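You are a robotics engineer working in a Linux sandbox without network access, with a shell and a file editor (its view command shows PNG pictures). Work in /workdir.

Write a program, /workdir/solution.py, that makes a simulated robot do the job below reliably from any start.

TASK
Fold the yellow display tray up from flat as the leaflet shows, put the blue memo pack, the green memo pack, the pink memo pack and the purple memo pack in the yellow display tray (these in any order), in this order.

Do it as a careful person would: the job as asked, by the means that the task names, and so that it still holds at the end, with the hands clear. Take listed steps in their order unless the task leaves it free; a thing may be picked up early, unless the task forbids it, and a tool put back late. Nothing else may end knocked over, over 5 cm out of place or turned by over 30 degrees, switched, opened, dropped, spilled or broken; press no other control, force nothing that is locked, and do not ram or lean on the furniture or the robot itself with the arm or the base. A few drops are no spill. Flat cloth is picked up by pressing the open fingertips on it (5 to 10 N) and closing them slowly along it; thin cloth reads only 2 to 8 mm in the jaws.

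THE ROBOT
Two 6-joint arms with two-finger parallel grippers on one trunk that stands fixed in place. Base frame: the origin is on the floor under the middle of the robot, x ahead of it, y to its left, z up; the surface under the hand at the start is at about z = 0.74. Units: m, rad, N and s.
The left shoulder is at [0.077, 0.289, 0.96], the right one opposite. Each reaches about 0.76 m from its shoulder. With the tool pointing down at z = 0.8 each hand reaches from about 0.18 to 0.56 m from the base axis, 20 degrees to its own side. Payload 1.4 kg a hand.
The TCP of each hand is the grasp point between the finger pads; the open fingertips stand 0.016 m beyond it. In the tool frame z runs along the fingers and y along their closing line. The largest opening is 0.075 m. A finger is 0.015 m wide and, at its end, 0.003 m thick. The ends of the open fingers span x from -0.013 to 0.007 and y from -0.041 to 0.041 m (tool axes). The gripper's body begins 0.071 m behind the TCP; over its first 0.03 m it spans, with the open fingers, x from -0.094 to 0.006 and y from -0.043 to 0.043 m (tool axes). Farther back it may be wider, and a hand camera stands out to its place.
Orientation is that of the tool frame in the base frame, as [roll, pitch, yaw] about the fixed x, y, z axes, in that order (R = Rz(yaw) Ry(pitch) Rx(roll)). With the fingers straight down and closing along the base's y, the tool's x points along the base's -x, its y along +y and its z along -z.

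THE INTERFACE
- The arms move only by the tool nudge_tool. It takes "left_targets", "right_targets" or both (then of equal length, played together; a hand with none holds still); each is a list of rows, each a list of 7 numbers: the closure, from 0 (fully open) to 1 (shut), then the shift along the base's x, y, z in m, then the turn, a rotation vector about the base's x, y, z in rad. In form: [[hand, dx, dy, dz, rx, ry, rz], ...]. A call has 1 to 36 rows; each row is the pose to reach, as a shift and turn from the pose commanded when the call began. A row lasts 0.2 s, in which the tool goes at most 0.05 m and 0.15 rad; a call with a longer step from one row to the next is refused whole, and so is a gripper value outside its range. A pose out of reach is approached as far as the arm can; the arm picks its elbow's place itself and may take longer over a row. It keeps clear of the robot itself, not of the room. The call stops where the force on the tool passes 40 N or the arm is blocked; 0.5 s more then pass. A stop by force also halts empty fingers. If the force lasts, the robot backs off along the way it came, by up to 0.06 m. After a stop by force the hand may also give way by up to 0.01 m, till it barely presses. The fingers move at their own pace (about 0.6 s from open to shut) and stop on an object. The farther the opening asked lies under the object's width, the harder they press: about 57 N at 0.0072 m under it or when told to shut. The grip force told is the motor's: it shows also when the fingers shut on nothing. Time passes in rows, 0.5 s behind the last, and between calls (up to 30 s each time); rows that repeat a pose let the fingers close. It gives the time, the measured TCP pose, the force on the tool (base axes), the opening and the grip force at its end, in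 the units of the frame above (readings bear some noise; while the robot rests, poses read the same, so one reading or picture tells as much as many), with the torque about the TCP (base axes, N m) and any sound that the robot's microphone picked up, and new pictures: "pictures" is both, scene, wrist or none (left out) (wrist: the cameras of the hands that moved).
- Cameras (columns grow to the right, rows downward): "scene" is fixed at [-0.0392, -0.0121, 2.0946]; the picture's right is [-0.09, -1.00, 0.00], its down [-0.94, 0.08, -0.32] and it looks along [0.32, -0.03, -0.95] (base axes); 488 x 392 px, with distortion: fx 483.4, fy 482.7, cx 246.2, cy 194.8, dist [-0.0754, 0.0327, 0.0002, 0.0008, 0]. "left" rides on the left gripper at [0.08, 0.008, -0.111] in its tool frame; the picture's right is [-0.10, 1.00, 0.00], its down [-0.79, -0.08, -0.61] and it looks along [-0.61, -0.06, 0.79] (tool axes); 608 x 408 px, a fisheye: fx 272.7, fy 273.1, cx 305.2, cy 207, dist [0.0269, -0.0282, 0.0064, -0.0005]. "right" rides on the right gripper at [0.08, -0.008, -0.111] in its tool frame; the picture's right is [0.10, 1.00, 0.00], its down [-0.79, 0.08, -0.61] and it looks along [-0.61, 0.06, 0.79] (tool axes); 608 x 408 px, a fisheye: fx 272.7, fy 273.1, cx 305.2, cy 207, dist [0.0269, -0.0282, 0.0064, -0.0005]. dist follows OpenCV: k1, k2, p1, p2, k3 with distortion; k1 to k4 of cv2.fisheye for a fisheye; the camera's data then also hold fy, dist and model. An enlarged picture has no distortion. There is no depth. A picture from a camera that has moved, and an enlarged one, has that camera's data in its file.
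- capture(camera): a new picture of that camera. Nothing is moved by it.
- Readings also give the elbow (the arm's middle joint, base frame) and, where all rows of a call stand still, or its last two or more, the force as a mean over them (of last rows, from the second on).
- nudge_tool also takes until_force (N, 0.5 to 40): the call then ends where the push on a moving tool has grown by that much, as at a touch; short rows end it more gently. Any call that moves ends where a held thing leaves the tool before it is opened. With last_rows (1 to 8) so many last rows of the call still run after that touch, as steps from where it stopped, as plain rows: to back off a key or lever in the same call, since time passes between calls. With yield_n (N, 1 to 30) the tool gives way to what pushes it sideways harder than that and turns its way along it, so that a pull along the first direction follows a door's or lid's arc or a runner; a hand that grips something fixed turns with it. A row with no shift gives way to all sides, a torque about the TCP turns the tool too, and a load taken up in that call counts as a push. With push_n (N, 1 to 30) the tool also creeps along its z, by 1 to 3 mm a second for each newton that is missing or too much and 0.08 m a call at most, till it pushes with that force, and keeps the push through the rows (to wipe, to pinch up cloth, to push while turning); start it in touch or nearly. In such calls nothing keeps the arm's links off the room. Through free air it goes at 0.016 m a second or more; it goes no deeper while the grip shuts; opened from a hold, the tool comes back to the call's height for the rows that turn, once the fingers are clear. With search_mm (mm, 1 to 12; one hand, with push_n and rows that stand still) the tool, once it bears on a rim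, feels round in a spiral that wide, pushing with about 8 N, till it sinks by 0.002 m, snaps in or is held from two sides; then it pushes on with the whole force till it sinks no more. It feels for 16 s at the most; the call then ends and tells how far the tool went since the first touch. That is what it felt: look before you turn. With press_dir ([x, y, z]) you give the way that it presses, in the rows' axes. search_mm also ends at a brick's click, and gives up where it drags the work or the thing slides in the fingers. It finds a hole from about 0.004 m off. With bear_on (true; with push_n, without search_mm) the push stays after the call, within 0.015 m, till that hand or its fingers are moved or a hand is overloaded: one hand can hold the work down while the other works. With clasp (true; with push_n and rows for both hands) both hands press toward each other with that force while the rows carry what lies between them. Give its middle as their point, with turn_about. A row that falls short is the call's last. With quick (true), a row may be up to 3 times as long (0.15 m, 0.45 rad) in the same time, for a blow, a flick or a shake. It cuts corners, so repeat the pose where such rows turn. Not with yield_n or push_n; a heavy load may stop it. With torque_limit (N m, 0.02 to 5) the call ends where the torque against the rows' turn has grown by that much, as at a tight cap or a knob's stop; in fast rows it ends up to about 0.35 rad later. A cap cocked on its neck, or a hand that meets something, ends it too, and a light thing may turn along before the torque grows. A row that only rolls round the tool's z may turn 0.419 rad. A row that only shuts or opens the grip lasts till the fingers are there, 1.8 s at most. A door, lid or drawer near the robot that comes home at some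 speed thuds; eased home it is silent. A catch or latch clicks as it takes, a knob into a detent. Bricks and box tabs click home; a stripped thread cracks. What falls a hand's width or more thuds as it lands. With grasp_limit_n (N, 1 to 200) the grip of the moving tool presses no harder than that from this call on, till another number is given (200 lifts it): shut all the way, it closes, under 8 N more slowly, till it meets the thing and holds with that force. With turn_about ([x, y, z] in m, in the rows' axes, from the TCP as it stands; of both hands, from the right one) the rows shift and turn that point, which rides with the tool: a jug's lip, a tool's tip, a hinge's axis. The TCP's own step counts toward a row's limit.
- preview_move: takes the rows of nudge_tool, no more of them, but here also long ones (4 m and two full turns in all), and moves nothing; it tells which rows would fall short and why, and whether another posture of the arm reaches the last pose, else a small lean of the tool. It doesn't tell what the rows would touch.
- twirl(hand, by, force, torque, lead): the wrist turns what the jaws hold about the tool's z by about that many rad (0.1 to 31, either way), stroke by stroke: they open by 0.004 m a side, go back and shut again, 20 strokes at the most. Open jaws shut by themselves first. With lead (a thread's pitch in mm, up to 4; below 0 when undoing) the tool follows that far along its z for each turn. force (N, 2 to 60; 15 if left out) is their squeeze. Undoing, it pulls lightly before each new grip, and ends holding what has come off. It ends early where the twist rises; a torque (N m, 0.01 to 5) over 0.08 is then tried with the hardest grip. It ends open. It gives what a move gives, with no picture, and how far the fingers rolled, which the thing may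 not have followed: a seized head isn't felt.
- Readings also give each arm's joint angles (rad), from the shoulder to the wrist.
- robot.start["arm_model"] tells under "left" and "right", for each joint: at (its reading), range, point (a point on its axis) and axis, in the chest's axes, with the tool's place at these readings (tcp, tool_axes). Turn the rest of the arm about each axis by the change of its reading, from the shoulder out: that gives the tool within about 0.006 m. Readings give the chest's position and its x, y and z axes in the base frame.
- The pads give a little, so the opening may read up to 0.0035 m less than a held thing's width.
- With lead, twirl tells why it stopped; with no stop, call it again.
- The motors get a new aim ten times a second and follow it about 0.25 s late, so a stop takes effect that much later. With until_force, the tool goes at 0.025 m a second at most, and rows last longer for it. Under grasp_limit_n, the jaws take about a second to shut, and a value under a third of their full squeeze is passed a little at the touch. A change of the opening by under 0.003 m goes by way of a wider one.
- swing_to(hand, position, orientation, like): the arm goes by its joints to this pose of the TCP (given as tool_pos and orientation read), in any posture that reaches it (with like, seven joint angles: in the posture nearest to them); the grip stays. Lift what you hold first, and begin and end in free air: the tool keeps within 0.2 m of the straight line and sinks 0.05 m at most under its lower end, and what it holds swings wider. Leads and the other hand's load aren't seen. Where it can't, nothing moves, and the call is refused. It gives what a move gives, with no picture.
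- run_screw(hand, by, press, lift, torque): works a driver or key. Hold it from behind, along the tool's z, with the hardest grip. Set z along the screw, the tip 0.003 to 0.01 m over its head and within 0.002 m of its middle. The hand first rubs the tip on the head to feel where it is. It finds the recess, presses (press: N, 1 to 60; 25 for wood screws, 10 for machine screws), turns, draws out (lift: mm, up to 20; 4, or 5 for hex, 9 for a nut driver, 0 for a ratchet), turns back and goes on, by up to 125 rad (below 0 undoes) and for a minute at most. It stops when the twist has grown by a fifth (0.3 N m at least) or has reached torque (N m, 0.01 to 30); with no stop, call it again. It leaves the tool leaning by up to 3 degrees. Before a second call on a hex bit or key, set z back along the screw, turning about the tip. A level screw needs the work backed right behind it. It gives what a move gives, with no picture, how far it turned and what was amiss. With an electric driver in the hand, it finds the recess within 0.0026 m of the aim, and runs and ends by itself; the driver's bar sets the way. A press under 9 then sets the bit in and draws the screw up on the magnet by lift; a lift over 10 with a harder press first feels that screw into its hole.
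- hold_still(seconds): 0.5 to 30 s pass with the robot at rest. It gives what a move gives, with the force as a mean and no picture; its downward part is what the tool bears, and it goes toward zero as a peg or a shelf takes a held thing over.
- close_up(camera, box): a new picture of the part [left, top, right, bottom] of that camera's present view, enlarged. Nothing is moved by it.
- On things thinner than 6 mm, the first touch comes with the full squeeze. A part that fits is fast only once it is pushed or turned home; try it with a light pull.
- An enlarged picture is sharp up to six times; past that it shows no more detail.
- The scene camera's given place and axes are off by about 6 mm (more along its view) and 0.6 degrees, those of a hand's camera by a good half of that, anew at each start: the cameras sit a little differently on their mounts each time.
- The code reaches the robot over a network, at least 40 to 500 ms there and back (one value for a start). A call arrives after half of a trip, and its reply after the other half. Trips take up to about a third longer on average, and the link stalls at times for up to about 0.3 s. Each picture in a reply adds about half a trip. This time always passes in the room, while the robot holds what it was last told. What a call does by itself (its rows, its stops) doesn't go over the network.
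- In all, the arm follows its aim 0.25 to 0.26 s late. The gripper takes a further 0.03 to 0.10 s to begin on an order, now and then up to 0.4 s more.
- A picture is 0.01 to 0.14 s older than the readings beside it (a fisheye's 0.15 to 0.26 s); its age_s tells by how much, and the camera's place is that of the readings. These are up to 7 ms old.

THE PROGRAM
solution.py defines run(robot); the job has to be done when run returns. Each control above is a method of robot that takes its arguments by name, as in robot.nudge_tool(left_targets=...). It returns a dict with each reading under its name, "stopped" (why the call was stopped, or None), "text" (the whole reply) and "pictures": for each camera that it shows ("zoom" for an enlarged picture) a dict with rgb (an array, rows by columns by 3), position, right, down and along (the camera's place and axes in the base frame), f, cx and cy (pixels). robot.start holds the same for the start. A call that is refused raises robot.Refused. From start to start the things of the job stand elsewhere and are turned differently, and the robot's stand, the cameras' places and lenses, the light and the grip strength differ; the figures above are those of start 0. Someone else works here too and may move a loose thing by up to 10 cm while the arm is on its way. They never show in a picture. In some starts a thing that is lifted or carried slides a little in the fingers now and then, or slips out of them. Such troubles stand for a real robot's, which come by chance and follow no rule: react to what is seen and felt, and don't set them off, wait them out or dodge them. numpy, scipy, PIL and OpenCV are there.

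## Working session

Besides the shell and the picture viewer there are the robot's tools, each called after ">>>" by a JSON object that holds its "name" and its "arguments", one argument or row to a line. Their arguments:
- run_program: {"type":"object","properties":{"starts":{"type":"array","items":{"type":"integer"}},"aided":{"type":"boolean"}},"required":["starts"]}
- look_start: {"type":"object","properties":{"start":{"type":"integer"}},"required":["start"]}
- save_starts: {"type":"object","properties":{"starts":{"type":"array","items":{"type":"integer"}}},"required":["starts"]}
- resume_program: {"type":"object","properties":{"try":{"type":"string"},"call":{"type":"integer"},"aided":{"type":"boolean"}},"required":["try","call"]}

Start 0 reads:
clock: 0.0
left_tool_pos: [0.3219, 0.0997, 0.9506]
left_orientation: [-3.133, 0.018, 3.133]
left_contact_force: [0.1, 0.7, -1.0]
left_torque: [0.0, -0.03, 0.01]
left_grip_width: 0.075
left_gripper_force: 0.1
left_joint angles: [0.581, 0.346, 0.0, 1.532, 1.244, 1.573, 0.572]
left_elbow: [0.1519, 0.24, 1.2081]
right_tool_pos: [0.3587, -0.165, 0.9506]
right_orientation: [-3.134, 0.002, -3.133]
right_contact_force: [-0.3, 0.4, -0.7]
right_torque: [-0.04, -0.04, -0.04]
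right_grip_width: 0.075
right_gripper_force: 0.1
right_joint angles: [0.379, 0.377, 0.0, 1.492, 1.274, 1.578, 0.37]
right_elbow: [0.169, -0.2569, 1.2051]
chest position: [-0.0001, 0.0001, 0.9599]
chest axes: [[1.0, -0.0002, 0.0], [0.0002, 1.0, 0.0], [0.0, 0.0, 1.0]]
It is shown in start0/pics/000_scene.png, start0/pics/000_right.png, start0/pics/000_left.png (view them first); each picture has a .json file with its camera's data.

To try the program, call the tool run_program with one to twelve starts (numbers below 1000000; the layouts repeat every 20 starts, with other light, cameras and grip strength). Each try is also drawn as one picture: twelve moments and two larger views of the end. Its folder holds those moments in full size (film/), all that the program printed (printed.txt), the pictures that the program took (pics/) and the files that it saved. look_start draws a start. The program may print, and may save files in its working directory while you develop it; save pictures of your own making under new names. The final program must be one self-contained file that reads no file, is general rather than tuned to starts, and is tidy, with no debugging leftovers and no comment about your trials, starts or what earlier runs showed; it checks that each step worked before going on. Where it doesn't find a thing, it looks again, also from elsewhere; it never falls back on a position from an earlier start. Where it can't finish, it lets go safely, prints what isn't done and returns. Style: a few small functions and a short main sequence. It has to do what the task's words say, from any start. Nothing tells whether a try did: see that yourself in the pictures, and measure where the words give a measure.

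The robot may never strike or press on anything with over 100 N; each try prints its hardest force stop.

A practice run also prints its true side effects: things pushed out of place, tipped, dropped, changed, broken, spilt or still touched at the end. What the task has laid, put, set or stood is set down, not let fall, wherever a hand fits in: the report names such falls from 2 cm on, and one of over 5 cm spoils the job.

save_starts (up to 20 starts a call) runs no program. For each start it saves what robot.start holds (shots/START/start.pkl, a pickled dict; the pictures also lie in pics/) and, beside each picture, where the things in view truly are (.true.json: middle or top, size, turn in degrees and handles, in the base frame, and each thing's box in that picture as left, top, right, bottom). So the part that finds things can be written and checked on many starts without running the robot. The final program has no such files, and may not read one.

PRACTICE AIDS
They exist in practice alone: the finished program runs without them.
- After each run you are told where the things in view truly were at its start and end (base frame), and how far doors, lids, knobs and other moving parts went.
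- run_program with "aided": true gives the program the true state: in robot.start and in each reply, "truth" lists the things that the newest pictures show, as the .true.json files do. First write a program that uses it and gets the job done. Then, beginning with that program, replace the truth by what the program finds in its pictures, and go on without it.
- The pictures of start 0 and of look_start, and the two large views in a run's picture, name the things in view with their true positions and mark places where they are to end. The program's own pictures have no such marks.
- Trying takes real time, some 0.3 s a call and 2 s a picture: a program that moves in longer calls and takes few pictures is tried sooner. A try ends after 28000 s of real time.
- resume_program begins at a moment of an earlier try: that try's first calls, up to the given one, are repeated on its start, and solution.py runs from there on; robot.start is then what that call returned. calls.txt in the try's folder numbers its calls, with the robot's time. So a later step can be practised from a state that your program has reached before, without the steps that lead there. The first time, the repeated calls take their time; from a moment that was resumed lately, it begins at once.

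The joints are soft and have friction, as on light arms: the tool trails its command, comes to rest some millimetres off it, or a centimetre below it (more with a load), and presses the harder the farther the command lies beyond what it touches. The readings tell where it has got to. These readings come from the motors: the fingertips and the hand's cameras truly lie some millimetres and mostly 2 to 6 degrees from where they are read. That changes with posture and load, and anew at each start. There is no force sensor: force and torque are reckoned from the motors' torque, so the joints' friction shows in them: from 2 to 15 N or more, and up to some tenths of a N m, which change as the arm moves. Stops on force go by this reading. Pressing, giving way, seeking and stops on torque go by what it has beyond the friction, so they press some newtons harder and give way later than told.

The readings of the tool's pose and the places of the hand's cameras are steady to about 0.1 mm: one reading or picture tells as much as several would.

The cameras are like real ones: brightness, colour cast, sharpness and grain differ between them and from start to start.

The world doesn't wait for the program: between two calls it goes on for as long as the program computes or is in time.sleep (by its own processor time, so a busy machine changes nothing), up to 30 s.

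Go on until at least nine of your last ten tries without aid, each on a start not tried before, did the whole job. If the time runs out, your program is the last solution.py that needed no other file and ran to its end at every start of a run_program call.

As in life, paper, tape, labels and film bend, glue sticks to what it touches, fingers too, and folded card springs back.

```bash
cd /workdir; ls -laR . | head -50; cat start0/pics/*.json; nproc; free -g
```

```text
.:
total 16
drwxr-xr-x  4 agent agent 4096 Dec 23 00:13 .
drwxr-xr-x 22 root  root  4096 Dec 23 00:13 ..
drwxr-xr-x  2 agent agent 4096 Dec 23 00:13 pics
drwxr-xr-x  3 agent agent 4096 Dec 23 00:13 start0

./pics:
total 8
drwxr-xr-x 2 agent agent 4096 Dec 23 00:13 .
drwxr-xr-x 4 agent agent 4096 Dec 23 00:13 ..

./start0:
total 12
drwxr-xr-x 3 agent agent 4096 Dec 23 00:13 .
drwxr-xr-x 4 agent agent 4096 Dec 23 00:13 ..
drwxr-xr-x 2 agent agent 4096 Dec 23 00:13 pics

./start0/pics:
total 1004
drwxr-xr-x 2 agent agent   4096 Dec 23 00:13 .
drwxr-xr-x 3 agent agent   4096 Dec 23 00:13 ..
-rw-r--r-- 1 agent agent    277 Jan  1  1970 000_left.json
-rw-r--r-- 1 agent agent 327039 Jan  1  1970 000_left.png
-rw-r--r-- 1 agent agent    277 Jan  1  1970 000_right.json
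-rw-r--r-- 1 agent agent 359914 Jan  1  1970 000_right.png
-rw-r--r-- 1 agent agent    279 Jan  1  1970 000_scene.json
-rw-r--r-- 1 agent agent 316173 Jan  1  1970 000_scene.png
{"position": [0.2394, 0.1085, 1.0587], "right": [0.1081, 0.9941, -0.0066], "down": [0.7751, -0.0801, 0.6268], "along": [0.6225, -0.0729, -0.7791], "f": 272.7, "cx": 305.2, "cy": 207.0, "fy": 273.1, "dist": [0.0269, -0.0282, 0.0064, -0.0005], "model": "fisheye", "age_s": 0.202}{"position": [0.2789, -0.1729, 1.0618], "right": [-0.1053, 0.9945, -0.0058], "down": [0.7859, 0.0868, 0.6123], "along": [0.6095, 0.0599, -0.7906], "f": 272.7, "cx": 305.2, "cy": 207.0, "fy": 273.1, "dist": [0.0269, -0.0282, 0.0064, -0.0005], "model": "fisheye", "age_s": 0.162}{"position": [-0.0392, -0.0121, 2.0946], "right": [-0.0858, -0.9963, 0.0], "down": [-0.9431, 0.0812, -0.3224], "along": [0.3212, -0.0277, -0.9466], "f": 483.4, "cx": 246.2, "cy": 194.8, "fy": 482.7, "dist": [-0.0754, 0.0327, 0.0002, 0.0008, 0], "model": "radial", "age_s": 0.078}2
               total        used        free      shared  buff/cache   available
Mem:               3           0           3           0           0           3
Swap:              0           0           0
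```

View /workdir/start0/pics/000_scene.png

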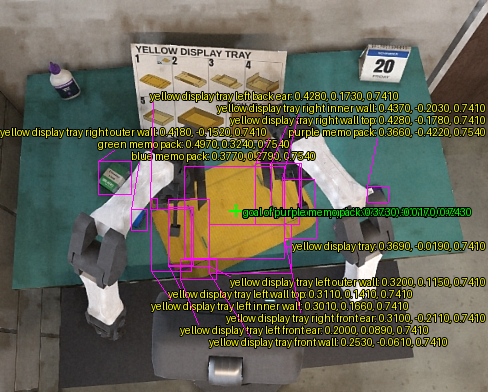

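View /workdir/start0/pics/000_right.png

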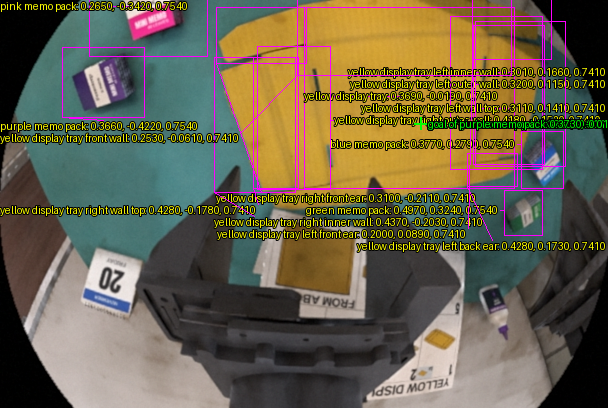

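View /workdir/start0/pics/000_left.png

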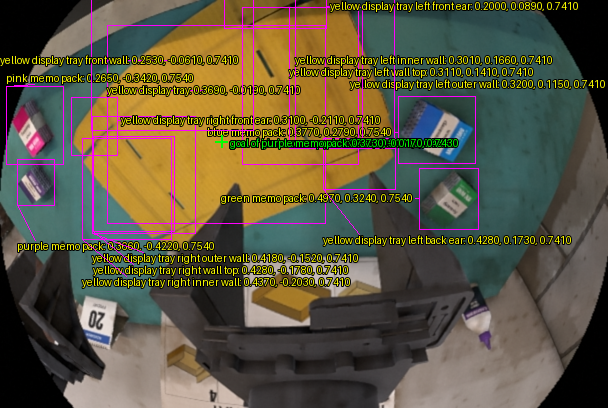

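>>> {"name": "save_starts", "arguments": {
  "starts": [0,1,2,3,4,5,6,7,8,9,10,11,12,13,14,15,16,17,18,19]
}}

```text
shots/0: start.pkl, pics/000_scene.true.json, pics/000_right.true.json, pics/000_left.true.json
shots/1: start.pkl, pics/000_scene.true.json, pics/000_right.true.json, pics/000_left.true.json
shots/2: start.pkl, pics/000_scene.true.json, pics/000_right.true.json, pics/000_left.true.json
shots/3: start.pkl, pics/000_scene.true.json, pics/000_right.true.json, pics/000_left.true.json
shots/4: start.pkl, pics/000_scene.true.json, pics/000_right.true.json, pics/000_left.true.json
shots/5: start.pkl, pics/000_scene.true.json, pics/000_right.true.json, pics/000_left.true.json
shots/6: start.pkl, pics/000_scene.true.json, pics/000_right.true.json, pics/000_left.true.json
shots/7: start.pkl, pics/000_scene.true.json, pics/000_right.true.json, pics/000_left.true.json
shots/8: start.pkl, pics/000_scene.true.json, pics/000_right.true.json, pics/000_left.true.json
shots/9: start.pkl, pics/000_scene.true.json, pics/000_right.true.json, pics/000_left.true.json
shots/10: start.pkl, pics/000_scene.true.json, pics/000_right.true.json, pics/000_left.true.json
shots/11: start.pkl, pics/000_scene.true.json, pics/000_right.true.json, pics/000_left.true.json
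shots/12: start.pkl, pics/000_scene.true.json, pics/000_right.true.json, pics/000_left.true.json
shots/13: start.pkl, pics/000_scene.true.json, pics/000_right.true.json, pics/000_left.true.json
shots/14: start.pkl, pics/000_scene.true.json, pics/000_right.true.json, pics/000_left.true.json
shots/15: start.pkl, pics/000_scene.true.json, pics/000_right.true.json, pics/000_left.true.json
shots/16: start.pkl, pics/000_scene.true.json, pics/000_right.true.json, pics/000_left.true.json
shots/17: start.pkl, pics/000_scene.true.json, pics/000_right.true.json, pics/000_left.true.json
shots/18: start.pkl, pics/000_scene.true.json, pics/000_right.true.json, pics/000_left.true.json
shots/19: start.pkl, pics/000_scene.true.json, pics/000_right.true.json, pics/000_left.true.json
```

```bash
cd /workdir; ls shots/0 shots/0/pics; cat shots/0/pics/000_scene.true.json; echo; python3 -c "
import pickle
d=pickle.load(open('shots/0/start.pkl','rb'))
for k,v in d.items():
    if k=='pictures':
        for c,p in v.items(): print(c,{a:(b if a!='rgb' else b.shape) for a,b in p.items()})
    else: print(k,v)
"; python3 -c "import cv2, scipy, numpy, sys; print(cv2.__version__, scipy.__version__, numpy.__version__, sys.version)"; pip list 2>/dev/null
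```

```text
shots/0:
pics
start.pkl

shots/0/pics:
000_left.json
000_left.png
000_left.true.json
000_right.json
000_right.png
000_right.true.json
000_scene.json
000_scene.png
000_scene.true.json
{"time_s": 0.0, "things": [{"name": "yellow display tray", "centre": [0.369, -0.019, 0.741], "size": [0.236, 0.198, 0.003], "yaw": -70.0, "tilt": 0, "foot_top_z": [0.74, 0.743], "box": [184, 166, 284, 258]}, {"name": "blue memo pack", "centre": [0.377, 0.279, 0.754], "size": [0.056, 0.085, 0.027], "yaw": 156.0, "tilt": 0, "foot_top_z": [0.74, 0.767], "box": [131, 209, 147, 230]}, {"name": "yellow display tray inside", "top": [0.373, -0.017, 0.743], "size": [0.192, 0.171], "yaw": -70.0}, {"name": "green memo pack", "centre": [0.497, 0.324, 0.754], "size": [0.056, 0.085, 0.027], "yaw": -128.0, "tilt": 0, "foot_top_z": [0.74, 0.767], "box": [98, 161, 131, 194]}, {"name": "pink memo pack", "centre": [0.265, -0.342, 0.754], "size": [0.056, 0.085, 0.027], "yaw": 105.0, "tilt": 0, "foot_top_z": [0.74, 0.767]}, {"name": "purple memo pack", "centre": [0.366, -0.422, 0.754], "size": [0.056, 0.085, 0.027], "yaw": -167.0, "tilt": 0, "foot_top_z": [0.74, 0.767], "box": [367, 186, 388, 202]}, {"name": "yellow display tray left outer wall", "centre": [0.32, 0.115, 0.741], "moves": "turns", "axis": [0.94, 0.34, 0.0], "pivot": [0.328, 0.092, 0.741], "now": 0.0, "shut_open": [90.0, 0.0], "box": [168, 199, 209, 266]}, {"name": "yellow display tray left wall top", "centre": [0.311, 0.141, 0.741], "moves": "turns", "axis": [0.94, 0.34, 0.0], "pivot": [0.312, 0.137, 0.741], "now": 0.0, "shut_open": [90.0, 0.0], "box": [168, 207, 193, 265]}, {"name": "yellow display tray left inner wall", "centre": [0.301, 0.166, 0.741], "handles": [[0.296, 0.181, 0.741]], "moves": "turns", "axis": [0.94, 0.34, 0.0],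 "pivot": [0.309, 0.144, 0.741], "now": 0.0, "shut_open": [90.0, 0.0], "box": [151, 209, 191, 271]}, {"name": "yellow display tray right outer wall", "centre": [0.418, -0.152, 0.741], "moves": "turns", "axis": [-0.94, -0.34, 0.0], "pivot": [0.41, -0.13, 0.741], "now": 0.0, "shut_open": [90.0, 0.0], "box": [255, 163, 299, 224]}, {"name": "yellow display tray right front ear", "centre": [0.31, -0.211, 0.741], "handles": [[0.328, -0.249, 0.741]], "moves": "turns", "axis": [-0.94, -0.34, 0.0], "pivot": [0.293, -0.169, 0.741], "now": 0.0, "shut_open": [90.0, 0.0], "box": [284, 212, 316, 238]}, {"name": "yellow display tray right wall top", "centre": [0.428, -0.178, 0.741], "moves": "turns", "axis": [-0.94, -0.34, 0.0], "pivot": [0.426, -0.175, 0.741], "now": 0.0, "shut_open": [90.0, 0.0], "box": [271, 163, 301, 216]}, {"name": "yellow display tray right inner wall", "centre": [0.437, -0.203, 0.741], "handles": [[0.442, -0.218, 0.741]], "moves": "turns", "axis": [-0.94, -0.34, 0.0], "pivot": [0.429, -0.181, 0.741], "now": 0.0, "shut_open": [90.0, 0.0], "box": [282, 179, 314, 215]}, {"name": "yellow display tray left front ear", "centre": [0.2, 0.089, 0.741], "handles": [[0.189, 0.13, 0.741]], "moves": "turns", "axis": [0.94, 0.34, 0.0], "pivot": [0.213, 0.047, 0.741], "now": 0.0, "shut_open": [90.0, 0.0], "box": [180, 259, 216, 279]}, {"name": "yellow display tray left back ear", "centre": [0.428, 0.173, 0.741], "handles": [[0.41, 0.212, 0.741]], "moves": "turns", "axis": [0.94, 0.34, 0.0], "pivot": [0.446, 0.132, 0.741], "now": 0.0, "shut_open": [90.0, 0.0], "box": [150, 198, 157, 209]}, {"name": "yellow display tray front wall", "centre": [0.253, -0.061, 0.741], "moves": "turns", "axis": [-0.34, 0.94, 0.0], "pivot": [0.276, -0.053, 0.741], "now": 0.0, "shut_open": [90.0, 0.0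], "box": [209, 224, 291, 273]}]}
stopped None
text clock: 0.0
left_tool_pos: [0.3219, 0.0997, 0.9506]
left_orientation: [-3.133, 0.018, 3.133]
left_contact_force: [0.1, 0.7, -1.0]
left_torque: [0.0, -0.03, 0.01]
left_grip_width: 0.075
left_gripper_force: 0.1
left_joint angles: [0.581, 0.346, 0.0, 1.532, 1.244, 1.573, 0.572]
left_elbow: [0.1519, 0.24, 1.2081]
right_tool_pos: [0.3587, -0.165, 0.9506]
right_orientation: [-3.134, 0.002, -3.133]
right_contact_force: [-0.3, 0.4, -0.7]
right_torque: [-0.04, -0.04, -0.04]
right_grip_width: 0.075
right_gripper_force: 0.1
right_joint angles: [0.379, 0.377, 0.0, 1.492, 1.274, 1.578, 0.37]
right_elbow: [0.169, -0.2569, 1.2051]
chest position: [-0.0001, 0.0001, 0.9599]
chest axes: [[1.0, -0.0002, 0.0], [0.0002, 1.0, 0.0], [0.0, 0.0, 1.0]]
clock 0.0
left_tool_pos [0.3219, 0.0997, 0.9506]
left_orientation [-3.133, 0.018, 3.133]
left_contact_force [0.1, 0.7, -1.0]
left_torque [0.0, -0.03, 0.01]
left_grip_width 0.075
left_gripper_force 0.1
left_joint angles [0.581, 0.346, 0.0, 1.532, 1.244, 1.573, 0.572]
left_elbow [0.1519, 0.24, 1.2081]
right_tool_pos [0.3587, -0.165, 0.9506]
right_orientation [-3.134, 0.002, -3.133]
right_contact_force [-0.3, 0.4, -0.7]
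right_torque [-0.04, -0.04, -0.04]
right_grip_width 0.075
right_gripper_force 0.1
right_joint angles [0.379, 0.377, 0.0, 1.492, 1.274, 1.578, 0.37]
right_elbow [0.169, -0.2569, 1.2051]
chest position [-0.0001, 0.0001, 0.9599]
chest axes [[1.0, -0.0002, 0.0], [0.0002, 1.0, 0.0], [0.0, 0.0, 1.0]]
scene {'position': array([-0.0392, -0.0121,  2.0946]), 'right': array([-0.0858, -0.9963,  0.    ]), 'down': array([-0.9431,  0.0812, -0.3224]), 'along': array([ 0.3212, -0.0277, -0.9466]), 'f': 483.4, 'cx': 246.2, 'cy': 194.8, 'fy': 482.7, 'dist': array([-0.0754,  0.0327,  0.0002,  0.0008,  0.    ]), 'model': 'radial', 'age_s': 0.078, 'rgb': (392, 488, 3)}
right {'position': array([ 0.2789, -0.1729,  1.0618]), 'right': array([-0.1053,  0.9945, -0.0058]), 'down': array([0.7859, 0.0868, 0.6123]), 'along': array([ 0.6095,  0.0599, -0.7906]), 'f': 272.7, 'cx': 305.2, 'cy': 207.0, 'fy': 273.1, 'dist': array([ 0.0269, -0.0282,  0.0064, -0.0005]), 'model': 'fisheye', 'age_s': 0.162, 'rgb': (408, 608, 3)}
left {'position': array([0.2394, 0.1085, 1.0587]), 'right': array([ 0.1081,  0.9941, -0.0066]), 'down': array([ 0.7751, -0.0801,  0.6268]), 'along': array([ 0.6225, -0.0729, -0.7791]), 'f': 272.7, 'cx': 305.2, 'cy': 207.0, 'fy': 273.1, 'dist': array([ 0.0269, -0.0282,  0.0064, -0.0005]), 'model': 'fisheye', 'age_s': 0.202, 'rgb': (408, 608, 3)}
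arm_model {'left': {'at': [0.58137, 0.3461, 0.0, 1.53222, 1.24355, 1.57272, 0.57264], 'range': [[-2.58309, 3.01942], [-1.53589, 2.05949], [0.0, 0.0], [0.03491, 3.05433], [-1.53589, 1.53589], [0.03491, 3.10669], [-2.05949, 2.05949]], 'point': [[0.06, 0.3, -0.0409], [0.0767, 0.289, 0.0], [0.0767, 0.289, 0.0], [0.1515, 0.2398, 0.2483], [0.3619, 0.1016, 0.2314], [0.3961, 0.0791, 0.1582], [0.3637, 0.1005, 0.1221]], 'axis': [[0.0, 0.0, -1.0], [0.5492, 0.8357, 0.0], [0.0, 0.0, 0.0], [0.5492, 0.8357, 0.0], [0.5492, 0.8357, 0.0], [0.8355, -0.5491, 0.0198], [-0.0176, 0.0093, 0.9998]], 'slides': [False, False, False, False, False, False, False], 'tcp': [0.322, 0.0997, -0.0096], 'tool_axes': [[-0.9998, 0.0087, -0.0176], [0.0088, 0.9999, -0.0091], [0.0176, -0.0093, -0.9998]]}, 'right': {'at': [0.37943, 0.37682, 0.0, 1.49278, 1.27357, 1.57708, 0.36984], 'range': [[-2.58309, 3.01942], [-1.53589, 2.05949], [0.0, 0.0], [0.03491, 3.05433], [-1.53589, 1.53589], [0.03491, 3.10669], [-2.05949, 2.05949]], 'point': [[0.06, -0.3, -0.0409], [0.0786, -0.2926, 0.0], [0.0786, -0.2926, 0.0], [0.1688, -0.2566, 0.2455], [0.4027, -0.1633, 0.2307], [0.4393, -0.1488, 0.1567], [0.4026, -0.1636, 0.1214]], 'axis': [[0.0, 0.0, 1.0], [-0.3704, 0.9289, 0.0], [0.0, 0.0, 0.0], [-0.3704, 0.9289, 0.0], [-0.3704, 0.9289, 0.0], [-0.9289, -0.3704, 0.0015], [0.001, -0.0064, -1.0]], 'slides': [False, False, False, False, False, False, False], 'tcp': [0.3588, -0.1649, -0.0096], 'tool_axes': [[-1.0, -0.0096, -0.0009], [-0.0096, 0.9999, -0.0064], [0.001, -0.0064, -1.0]]}}
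4.12.0 1.16.1 2.3.5 3.13.15 (main, Aug  5 2026, 12:25:43) [GCC 15.3.0]
```

```bash
cd /workdir; mkdir -p v; python3 -c "
import pickle, numpy as np
from PIL import Image
ims=[pickle.load(open(f'shots/{i}/start.pkl','rb'))['pictures']['scene']['rgb'] for i in range(20)]
print([i.shape for i in ims])
for k in range(2):
    W=Image.new('RGB',(488*4,392*3))
    for j in range(10):
        W.paste(Image.fromarray(ims[k*10+j]),((j%4)*488,(j//4)*392))
    W.save(f'v/all{k}.png')
"
```

```text
[(392, 488, 3), (392, 488, 3), (392, 488, 3), (392, 488, 3), (392, 488, 3), (392, 488, 3), (392, 488, 3), (392, 488, 3), (392, 488, 3), (392, 488, 3), (392, 488, 3), (392, 488, 3), (392, 488, 3), (392, 488, 3), (392, 488, 3), (392, 488, 3), (392, 488, 3), (392, 488, 3), (392, 488, 3), (392, 488, 3)]
```

View /workdir/v/all0.png

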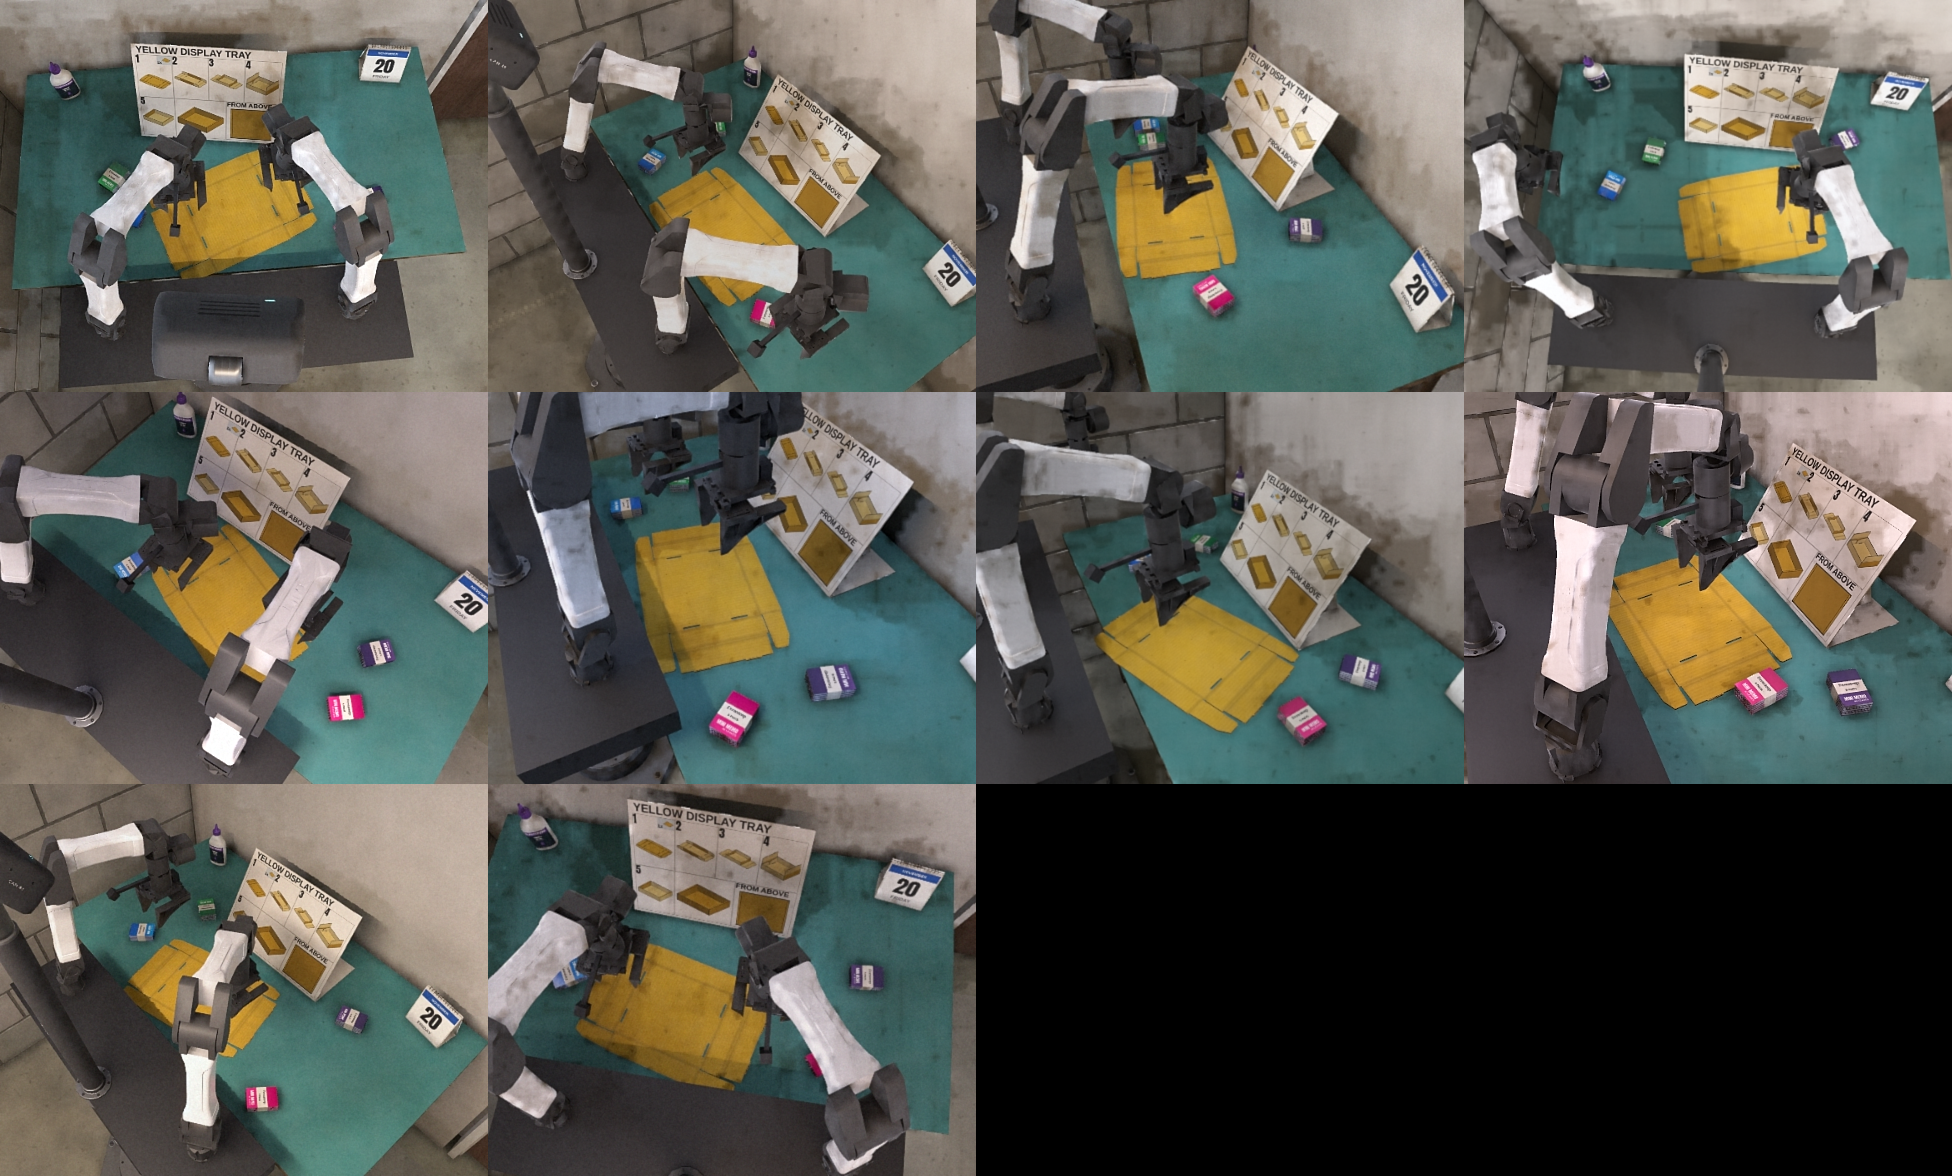

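View /workdir/v/all1.png

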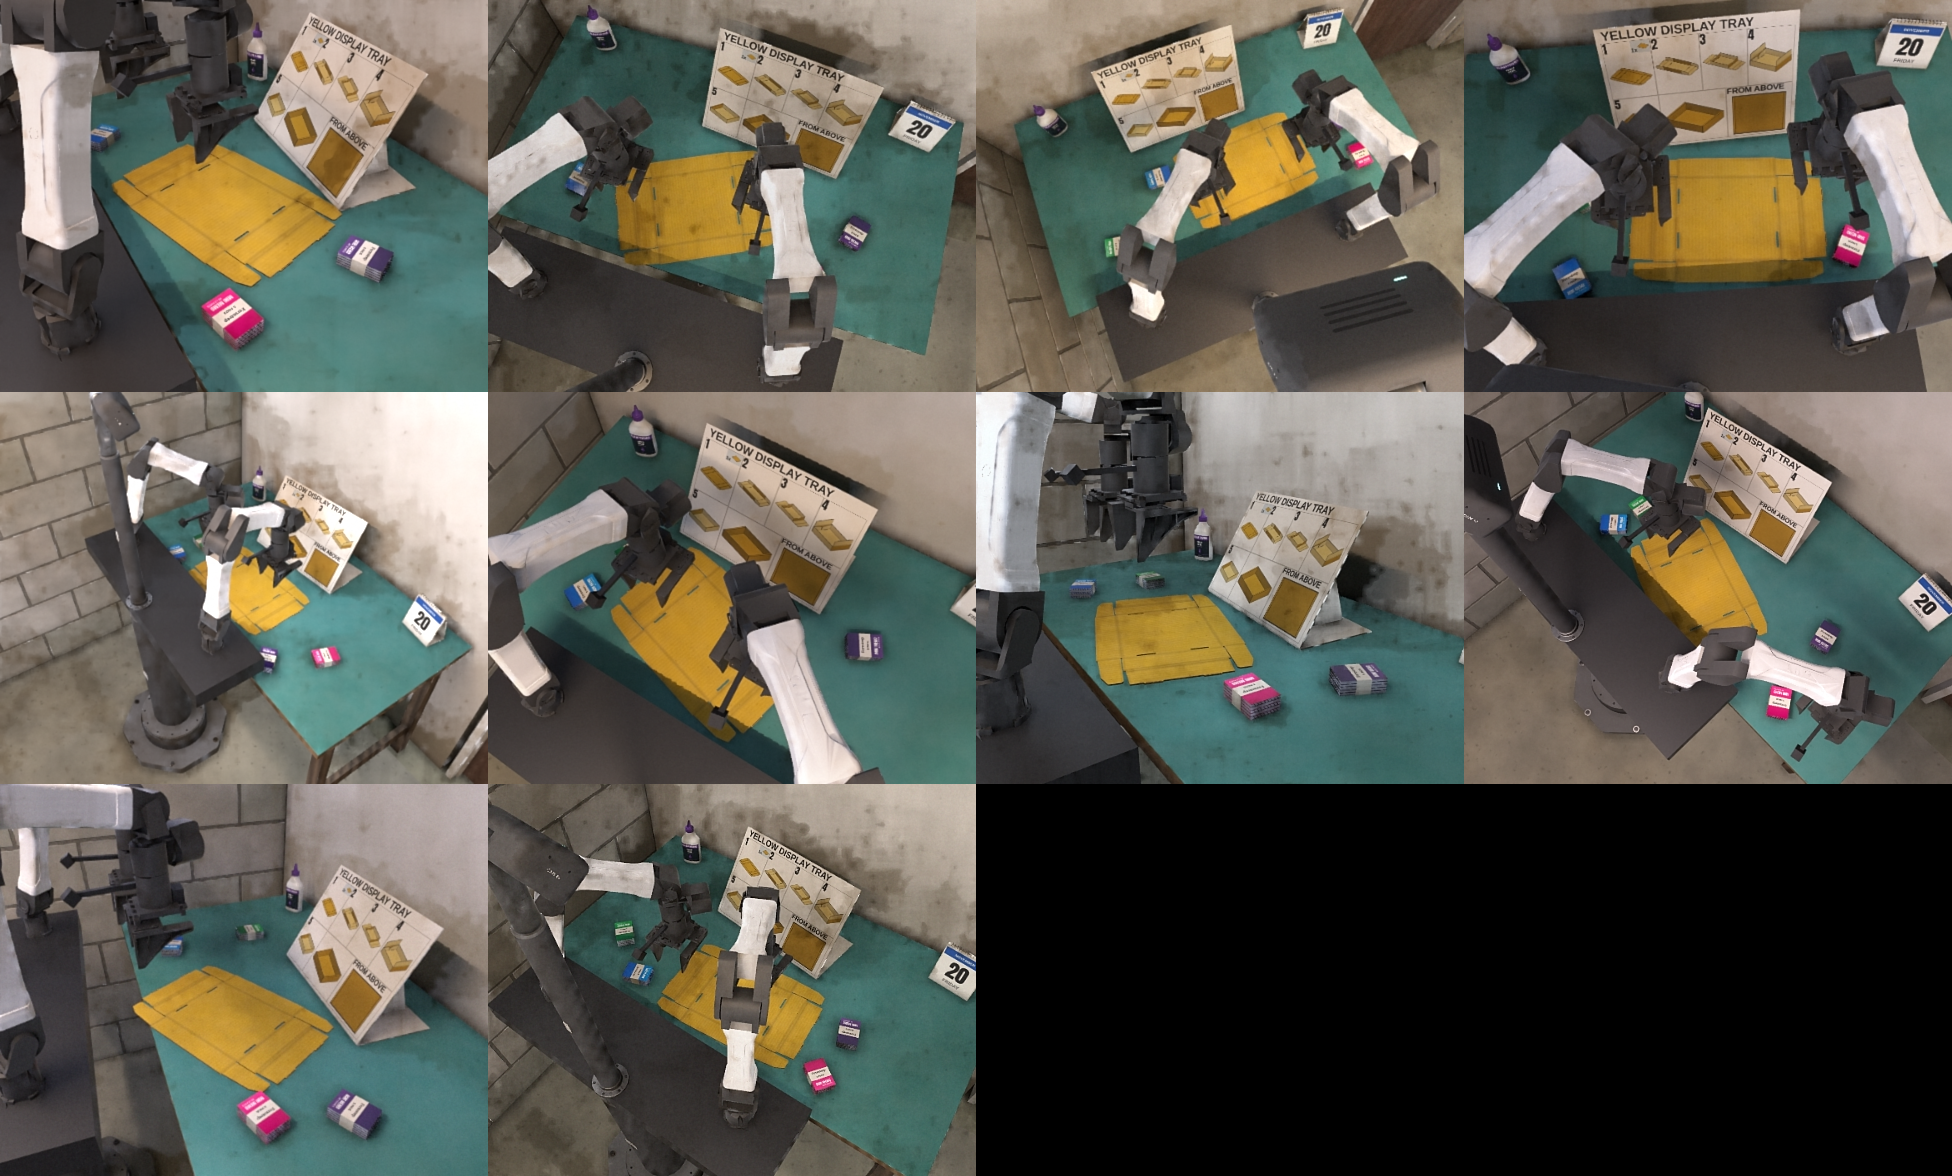

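```bash
cd /workdir; cat > tab.py <<'E'
import json,pickle,numpy as np
for i in range(20):
    T={}
    for c in ['scene','left','right']:
        for t in json.load(open(f'shots/{i}/pics/000_{c}.true.json'))['things']: T[t['name']]=t
    d=pickle.load(open(f'shots/{i}/start.pkl','rb'))
    t=T['yellow display tray']
    print(i,'tray',t['centre'],t['size'],t['yaw'],'inside',T['yellow display tray inside']['size'],' cam',d['pictures']['scene']['position'], round(d['pictures']['scene']['f']))
    print('    ',[(n.split()[0],T[n]['centre'],T[n]['yaw']) for n in T if 'memo' in n], [T[n]['size'] for n in T if 'memo' in n][0])
    print('    ',d['left_tool_pos'],d['right_tool_pos'],d['left_orientation'],d['right_orientation'],d['chest position'], [n for n in T if 'memo' not in n and 'tray' not in n])
E
python3 tab.py
cat > solution.py <<'E'
from PIL import Image
def run(robot):
    print(robot.start.get('truth'))
    r=robot.nudge_tool(left_targets=[[0,0,0.04*i,0,0,0,0] for i in range(1,9)],right_targets=[[0,0,-0.035*i,0,0,0,0] for i in range(1,9)],pictures='both')
    print(r['text'])
    for b in ([125,35,295,150],[130,55,212,100],[205,55,290,105],[130,92,225,142],[205,95,290,145],[140,140,330,290],[145,180,225,280],[240,145,320,245]):
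        r=robot.close_up(camera='scene',box=b)
        print(r['text'], {k:(v if k!='rgb' else v.shape) for k,v in r['pictures']['zoom'].items()})
    r=robot.capture(camera='scene')
    for t in r['truth']: print(t)
E
```

```text
0 tray [0.369, -0.019, 0.741] [0.236, 0.198, 0.003] -70.0 inside [0.192, 0.171]  cam [-0.0392 -0.0121  2.0946] 483
     [('blue', [0.377, 0.279, 0.754], 156.0), ('green', [0.497, 0.324, 0.754], -128.0), ('pink', [0.265, -0.342, 0.754], 105.0), ('purple', [0.366, -0.422, 0.754], -167.0)] [0.056, 0.085, 0.027]
     [0.3219, 0.0997, 0.9506] [0.3587, -0.165, 0.9506] [-3.133, 0.018, 3.133] [-3.134, 0.002, -3.133] [-0.0001, 0.0001, 0.9599] []
1 tray [0.358, -0.041, 0.741] [0.236, 0.198, 0.003] -86.0 inside [0.192, 0.171]  cam [-0.0277 -0.7134  1.9344] 471
     [('blue', [0.297, 0.305, 0.754], 113.0), ('green', [0.547, 0.327, 0.754], 66.0), ('pink', [0.316, -0.339, 0.754], 38.0), ('purple', [0.487, -0.34, 0.754], -24.0)] [0.056, 0.085, 0.027]
     [0.3273, 0.0864, 0.95] [0.2548, -0.4752, 1.0063] [3.136, 0.023, 3.131] [-3.136, 0.014, 3.124] [0.0001, -0.0, 0.96] []
2 tray [0.411, -0.002, 0.741] [0.236, 0.198, 0.003] -99.0 inside [0.192, 0.171]  cam [ 0.2156 -0.9204  1.6454] 483
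     [('blue', [0.431, 0.383, 0.754], 82.0), ('green', [0.429, 0.301, 0.754], -98.0), ('pink', [0.424, -0.312, 0.754], -162.0), ('purple', [0.709, -0.197, 0.754], -114.0)] [0.056, 0.085, 0.027]
     [0.3094, 0.1334, 0.9504] [0.3584, -0.1636, 0.9503] [3.133, 0.023, 3.128] [3.121, 0.004, -3.129] [0.0, 0.0001, 0.96] []
3 tray [0.361, -0.109, 0.741] [0.236, 0.198, 0.003] -77.0 inside [0.192, 0.171]  cam [0.1515 0.0057 1.8734] 370
     [('blue', [0.441, 0.338, 0.754], 69.0), ('green', [0.562, 0.212, 0.754], -101.0), ('pink', [0.33, -0.443, 0.754], 32.0), ('purple', [0.624, -0.407, 0.754], 26.0)] [0.056, 0.085, 0.027]
     [0.3638, 0.4659, 0.9539] [0.3393, -0.1989, 0.9509] [3.116, 0.014, -3.124] [3.117, 0.005, -3.135] [-0.0, -0.0, 0.96] []
4 tray [0.376, -0.073, 0.741] [0.236, 0.198, 0.003] -107.0 inside [0.192, 0.171]  cam [ 0.1029 -0.3413  1.7519] 395
     [('blue', [0.28, 0.207, 0.754], -105.0), ('green', [0.465, 0.228, 0.754], -39.0), ('pink', [0.328, -0.466, 0.754], -138.0), ('purple', [0.49, -0.456, 0.754], 49.0)] [0.056, 0.085, 0.027]
     [0.2743, 0.015, 0.9524] [0.3368, -0.2519, 0.9751] [-3.136, 0.021, 3.128] [3.137, 0.018, -3.135] [-0.0, 0.0, 0.9601] []
5 tray [0.338, -0.1, 0.741] [0.236, 0.198, 0.003] 80.0 inside [0.192, 0.171]  cam [ 0.1011 -0.7617  1.4753] 438
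     [('blue', [0.252, 0.253, 0.754], -101.0), ('green', [0.432, 0.32, 0.754], -21.0), ('pink', [0.258, -0.434, 0.754], -56.0), ('purple', [0.451, -0.444, 0.754], 73.0)] [0.056, 0.085, 0.027]
     [0.2651, 0.0536, 0.9545] [0.3064, -0.2532, 1.025] [-3.112, 0.002, 3.126] [3.135, 0.016, -3.133] [-0.0001, 0.0002, 0.96] []
6 tray [0.412, -0.182, 0.741] [0.236, 0.198, 0.003] 113.0 inside [0.192, 0.171]  cam [ 0.1458 -0.8241  1.4511] 417
     [('blue', [0.422, 0.198, 0.754], 139.0), ('green', [0.627, 0.207, 0.754], -144.0), ('pink', [0.508, -0.473, 0.754], 4.0), ('purple', [0.695, -0.434, 0.754], 37.0)] [0.056, 0.085, 0.027]
     [0.2958, 0.3969, 0.9492] [0.3116, -0.2437, 0.9503] [3.133, -0.038, -3.128] [3.137, 0.007, -3.133] [-0.0001, -0.0001, 0.9601] []
7 tray [0.352, 0.023, 0.741] [0.236, 0.198, 0.003] -86.0 inside [0.192, 0.171]  cam [ 0.0787 -0.6944  1.413 ] 464
     [('blue', [0.238, 0.399, 0.754], -57.0), ('green', [0.457, 0.378, 0.754], 33.0), ('pink', [0.393, -0.23, 0.754], -83.0), ('purple', [0.536, -0.302, 0.754], -16.0)] [0.056, 0.085, 0.027]
     [0.3589, 0.1667, 0.9501] [0.3231, -0.0861, 0.9504] [3.14, 0.014, 3.128] [3.135, 0.016, -3.122] [-0.0, 0.0, 0.9599] []
8 tray [0.364, 0.115, 0.741] [0.236, 0.198, 0.003] 105.0 inside [0.192, 0.171]  cam [-0.0762 -0.6033  1.9207] 470
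     [('blue', [0.366, 0.439, 0.754], 48.0), ('green', [0.598, 0.379, 0.754], 149.0), ('pink', [0.27, -0.272, 0.754], -128.0), ('purple', [0.635, -0.264, 0.754], -159.0)] [0.056, 0.085, 0.027]
     [0.3196, 0.2357, 1.0176] [0.3153, -0.088, 0.9528] [3.141, 0.009, 3.135] [3.127, -0.021, -3.126] [-0.0002, -0.0002, 0.9601] []
9 tray [0.328, 0.114, 0.741] [0.236, 0.198, 0.003] -104.0 inside [0.192, 0.171]  cam [ 0.1367 -0.081   1.806 ] 436
     [('blue', [0.384, 0.397, 0.754], 33.0), ('green', [0.584, 0.329, 0.754], -97.0), ('pink', [0.272, -0.269, 0.754], 38.0), ('purple', [0.489, -0.351, 0.754], -175.0)] [0.056, 0.085, 0.027]
     [0.3385, 0.2053, 0.9494] [0.3153, -0.1046, 0.9497] [-3.14, 0.009, 3.13] [3.119, 0.004, -3.128] [0.0002, -0.0, 0.96] []
10 tray [0.407, -0.028, 0.741] [0.236, 0.198, 0.003] -75.0 inside [0.192, 0.171]  cam [ 0.0717 -0.708   1.3332] 460
     [('blue', [0.265, 0.334, 0.754], 126.0), ('green', [0.515, 0.284, 0.754], 143.0), ('pink', [0.274, -0.313, 0.754], -170.0), ('purple', [0.532, -0.32, 0.754], -156.0)] [0.056, 0.085, 0.027]
     [0.2613, 0.0859, 0.9896] [0.3104, -0.1154, 0.9505] [-3.14, 0.017, 3.124] [3.12, -0.002, -3.126] [0.0002, -0.0, 0.96] []
11 tray [0.387, 0.013, 0.741] [0.236, 0.198, 0.003] -63.0 inside [0.192, 0.171]  cam [ 0.145  -0.174   1.7939] 390
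     [('blue', [0.356, 0.348, 0.754], 82.0), ('green', [0.521, 0.359, 0.754], -152.0), ('pink', [0.29, -0.354, 0.754], -46.0), ('purple', [0.443, -0.425, 0.754], -104.0)] [0.056, 0.085, 0.027]
     [0.3064, 0.1399, 0.982] [0.3591, -0.1626, 0.9508] [3.135, 0.022, 3.129] [3.119, 0.008, -3.133] [-0.0, 0.0, 0.9601] []
12 tray [0.377, -0.125, 0.741] [0.236, 0.198, 0.003] 91.0 inside [0.192, 0.171]  cam [0.0864 0.0909 1.8434] 343
     [('blue', [0.451, 0.154, 0.754], 177.0), ('green', [0.287, 0.349, 0.754], 168.0), ('pink', [0.269, -0.498, 0.754], -90.0), ('purple', [0.417, -0.501, 0.754], -149.0)] [0.056, 0.085, 0.027]
     [0.2743, 0.0178, 0.9544] [0.2895, -0.2696, 0.9504] [-3.134, 0.024, 3.124] [3.129, 0.016, -3.135] [0.0, 0.0, 0.9599] []
13 tray [0.34, -0.095, 0.741] [0.236, 0.198, 0.003] -93.0 inside [0.192, 0.171]  cam [ 0.0489 -0.0556  1.7754] 472
     [('blue', [0.216, 0.253, 0.754], -63.0), ('green', [0.412, 0.216, 0.754], 27.0), ('pink', [0.252, -0.363, 0.754], 63.0), ('purple', [0.506, -0.39, 0.754], 173.0)] [0.056, 0.085, 0.027]
     [0.2663, 0.0741, 1.0115] [0.3032, -0.2534, 1.0236] [-3.142, 0.021, 3.13] [3.129, 0.007, -3.135] [0.0, 0.0001, 0.9601] []
14 tray [0.366, -0.047, 0.741] [0.236, 0.198, 0.003] -86.0 inside [0.192, 0.171]  cam [-0.403  -1.1442  2.0234] 483
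     [('blue', [0.229, 0.263, 0.754], 170.0), ('green', [0.359, 0.269, 0.754], -1.0), ('pink', [0.38, -0.482, 0.754], -112.0), ('purple', [0.214, -0.38, 0.754], 129.0)] [0.056, 0.085, 0.027]
     [0.2706, 0.0485, 0.9501] [0.3223, -0.2263, 0.9492] [3.136, 0.019, 3.126] [3.119, 0.007, -3.133] [-0.0001, -0.0, 0.9601] []
15 tray [0.367, 0.12, 0.741] [0.236, 0.198, 0.003] -106.0 inside [0.192, 0.171]  cam [ 0.1134 -0.1076  1.7528] 445
     [('blue', [0.305, 0.437, 0.754], 66.0), ('green', [0.454, 0.394, 0.754], 63.0), ('pink', [0.251, -0.261, 0.754], 97.0), ('purple', [0.524, -0.211, 0.754], 27.0)] [0.056, 0.085, 0.027]
     [0.3298, 0.2223, 0.9493] [0.2692, -0.031, 0.9884] [3.14, 0.018, 3.133] [3.117, 0.0, -3.124] [-0.0001, -0.0002, 0.9602] []
16 tray [0.447, 0.046, 0.741] [0.236, 0.198, 0.003] -110.0 inside [0.192, 0.171]  cam [ 0.0094 -0.7888  1.1343] 462
     [('blue', [0.389, 0.402, 0.754], 148.0), ('green', [0.572, 0.364, 0.754], 176.0), ('pink', [0.42, -0.288, 0.754], 175.0), ('purple', [0.597, -0.352, 0.754], 61.0)] [0.056, 0.085, 0.027]
     [0.3571, 0.168, 0.9508] [0.3149, -0.108, 0.9737] [-3.129, 0.007, 3.129] [3.129, 0.004, -3.128] [-0.0, -0.0, 0.9599] []
17 tray [0.307, -0.121, 0.741] [0.236, 0.198, 0.003] -109.0 inside [0.192, 0.171]  cam [-0.0462 -0.5463  2.0782] 483
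     [('blue', [0.265, 0.215, 0.754], 46.0), ('green', [0.364, 0.192, 0.754], 175.0), ('pink', [0.236, -0.524, 0.754], 124.0), ('purple', [0.466, -0.488, 0.754], -78.0)] [0.056, 0.085, 0.027]
     [0.2687, -0.0273, 0.9541] [0.2175, -0.6138, 0.9514] [-3.117, -0.005, 3.122] [-3.124, 0.013, 3.126] [-0.0001, -0.0001, 0.96] []
18 tray [0.474, -0.104, 0.741] [0.236, 0.198, 0.003] -62.0 inside [0.192, 0.171]  cam [ 0.2267 -0.8586  1.3596] 409
     [('blue', [0.419, 0.277, 0.754], -22.0), ('green', [0.674, 0.278, 0.754], 83.0), ('pink', [0.432, -0.41, 0.754], -162.0), ('purple', [0.586, -0.464, 0.754], -151.0)] [0.056, 0.085, 0.027]
     [0.2669, 0.0488, 0.9846] [0.2846, -0.1753, 0.9985] [-3.114, 0.005, 3.122] [3.12, 0.004, -3.136] [-0.0, -0.0, 0.9599] []
19 tray [0.382, -0.085, 0.741] [0.236, 0.198, 0.003] -86.0 inside [0.192, 0.171]  cam [-0.2597 -0.5233  1.9143] 483
     [('blue', [0.282, 0.224, 0.754], 19.0), ('green', [0.382, 0.372, 0.754], 137.0), ('pink', [0.294, -0.392, 0.754], -37.0), ('purple', [0.451, -0.398, 0.754], 109.0)] [0.056, 0.085, 0.027]
     [0.265, 0.0527, 0.9521] [0.2889, -0.1664, 0.9844] [-3.115, -0.002, 3.124] [3.119, 0.002, -3.13] [-0.0002, -0.0002, 0.9599] []
```

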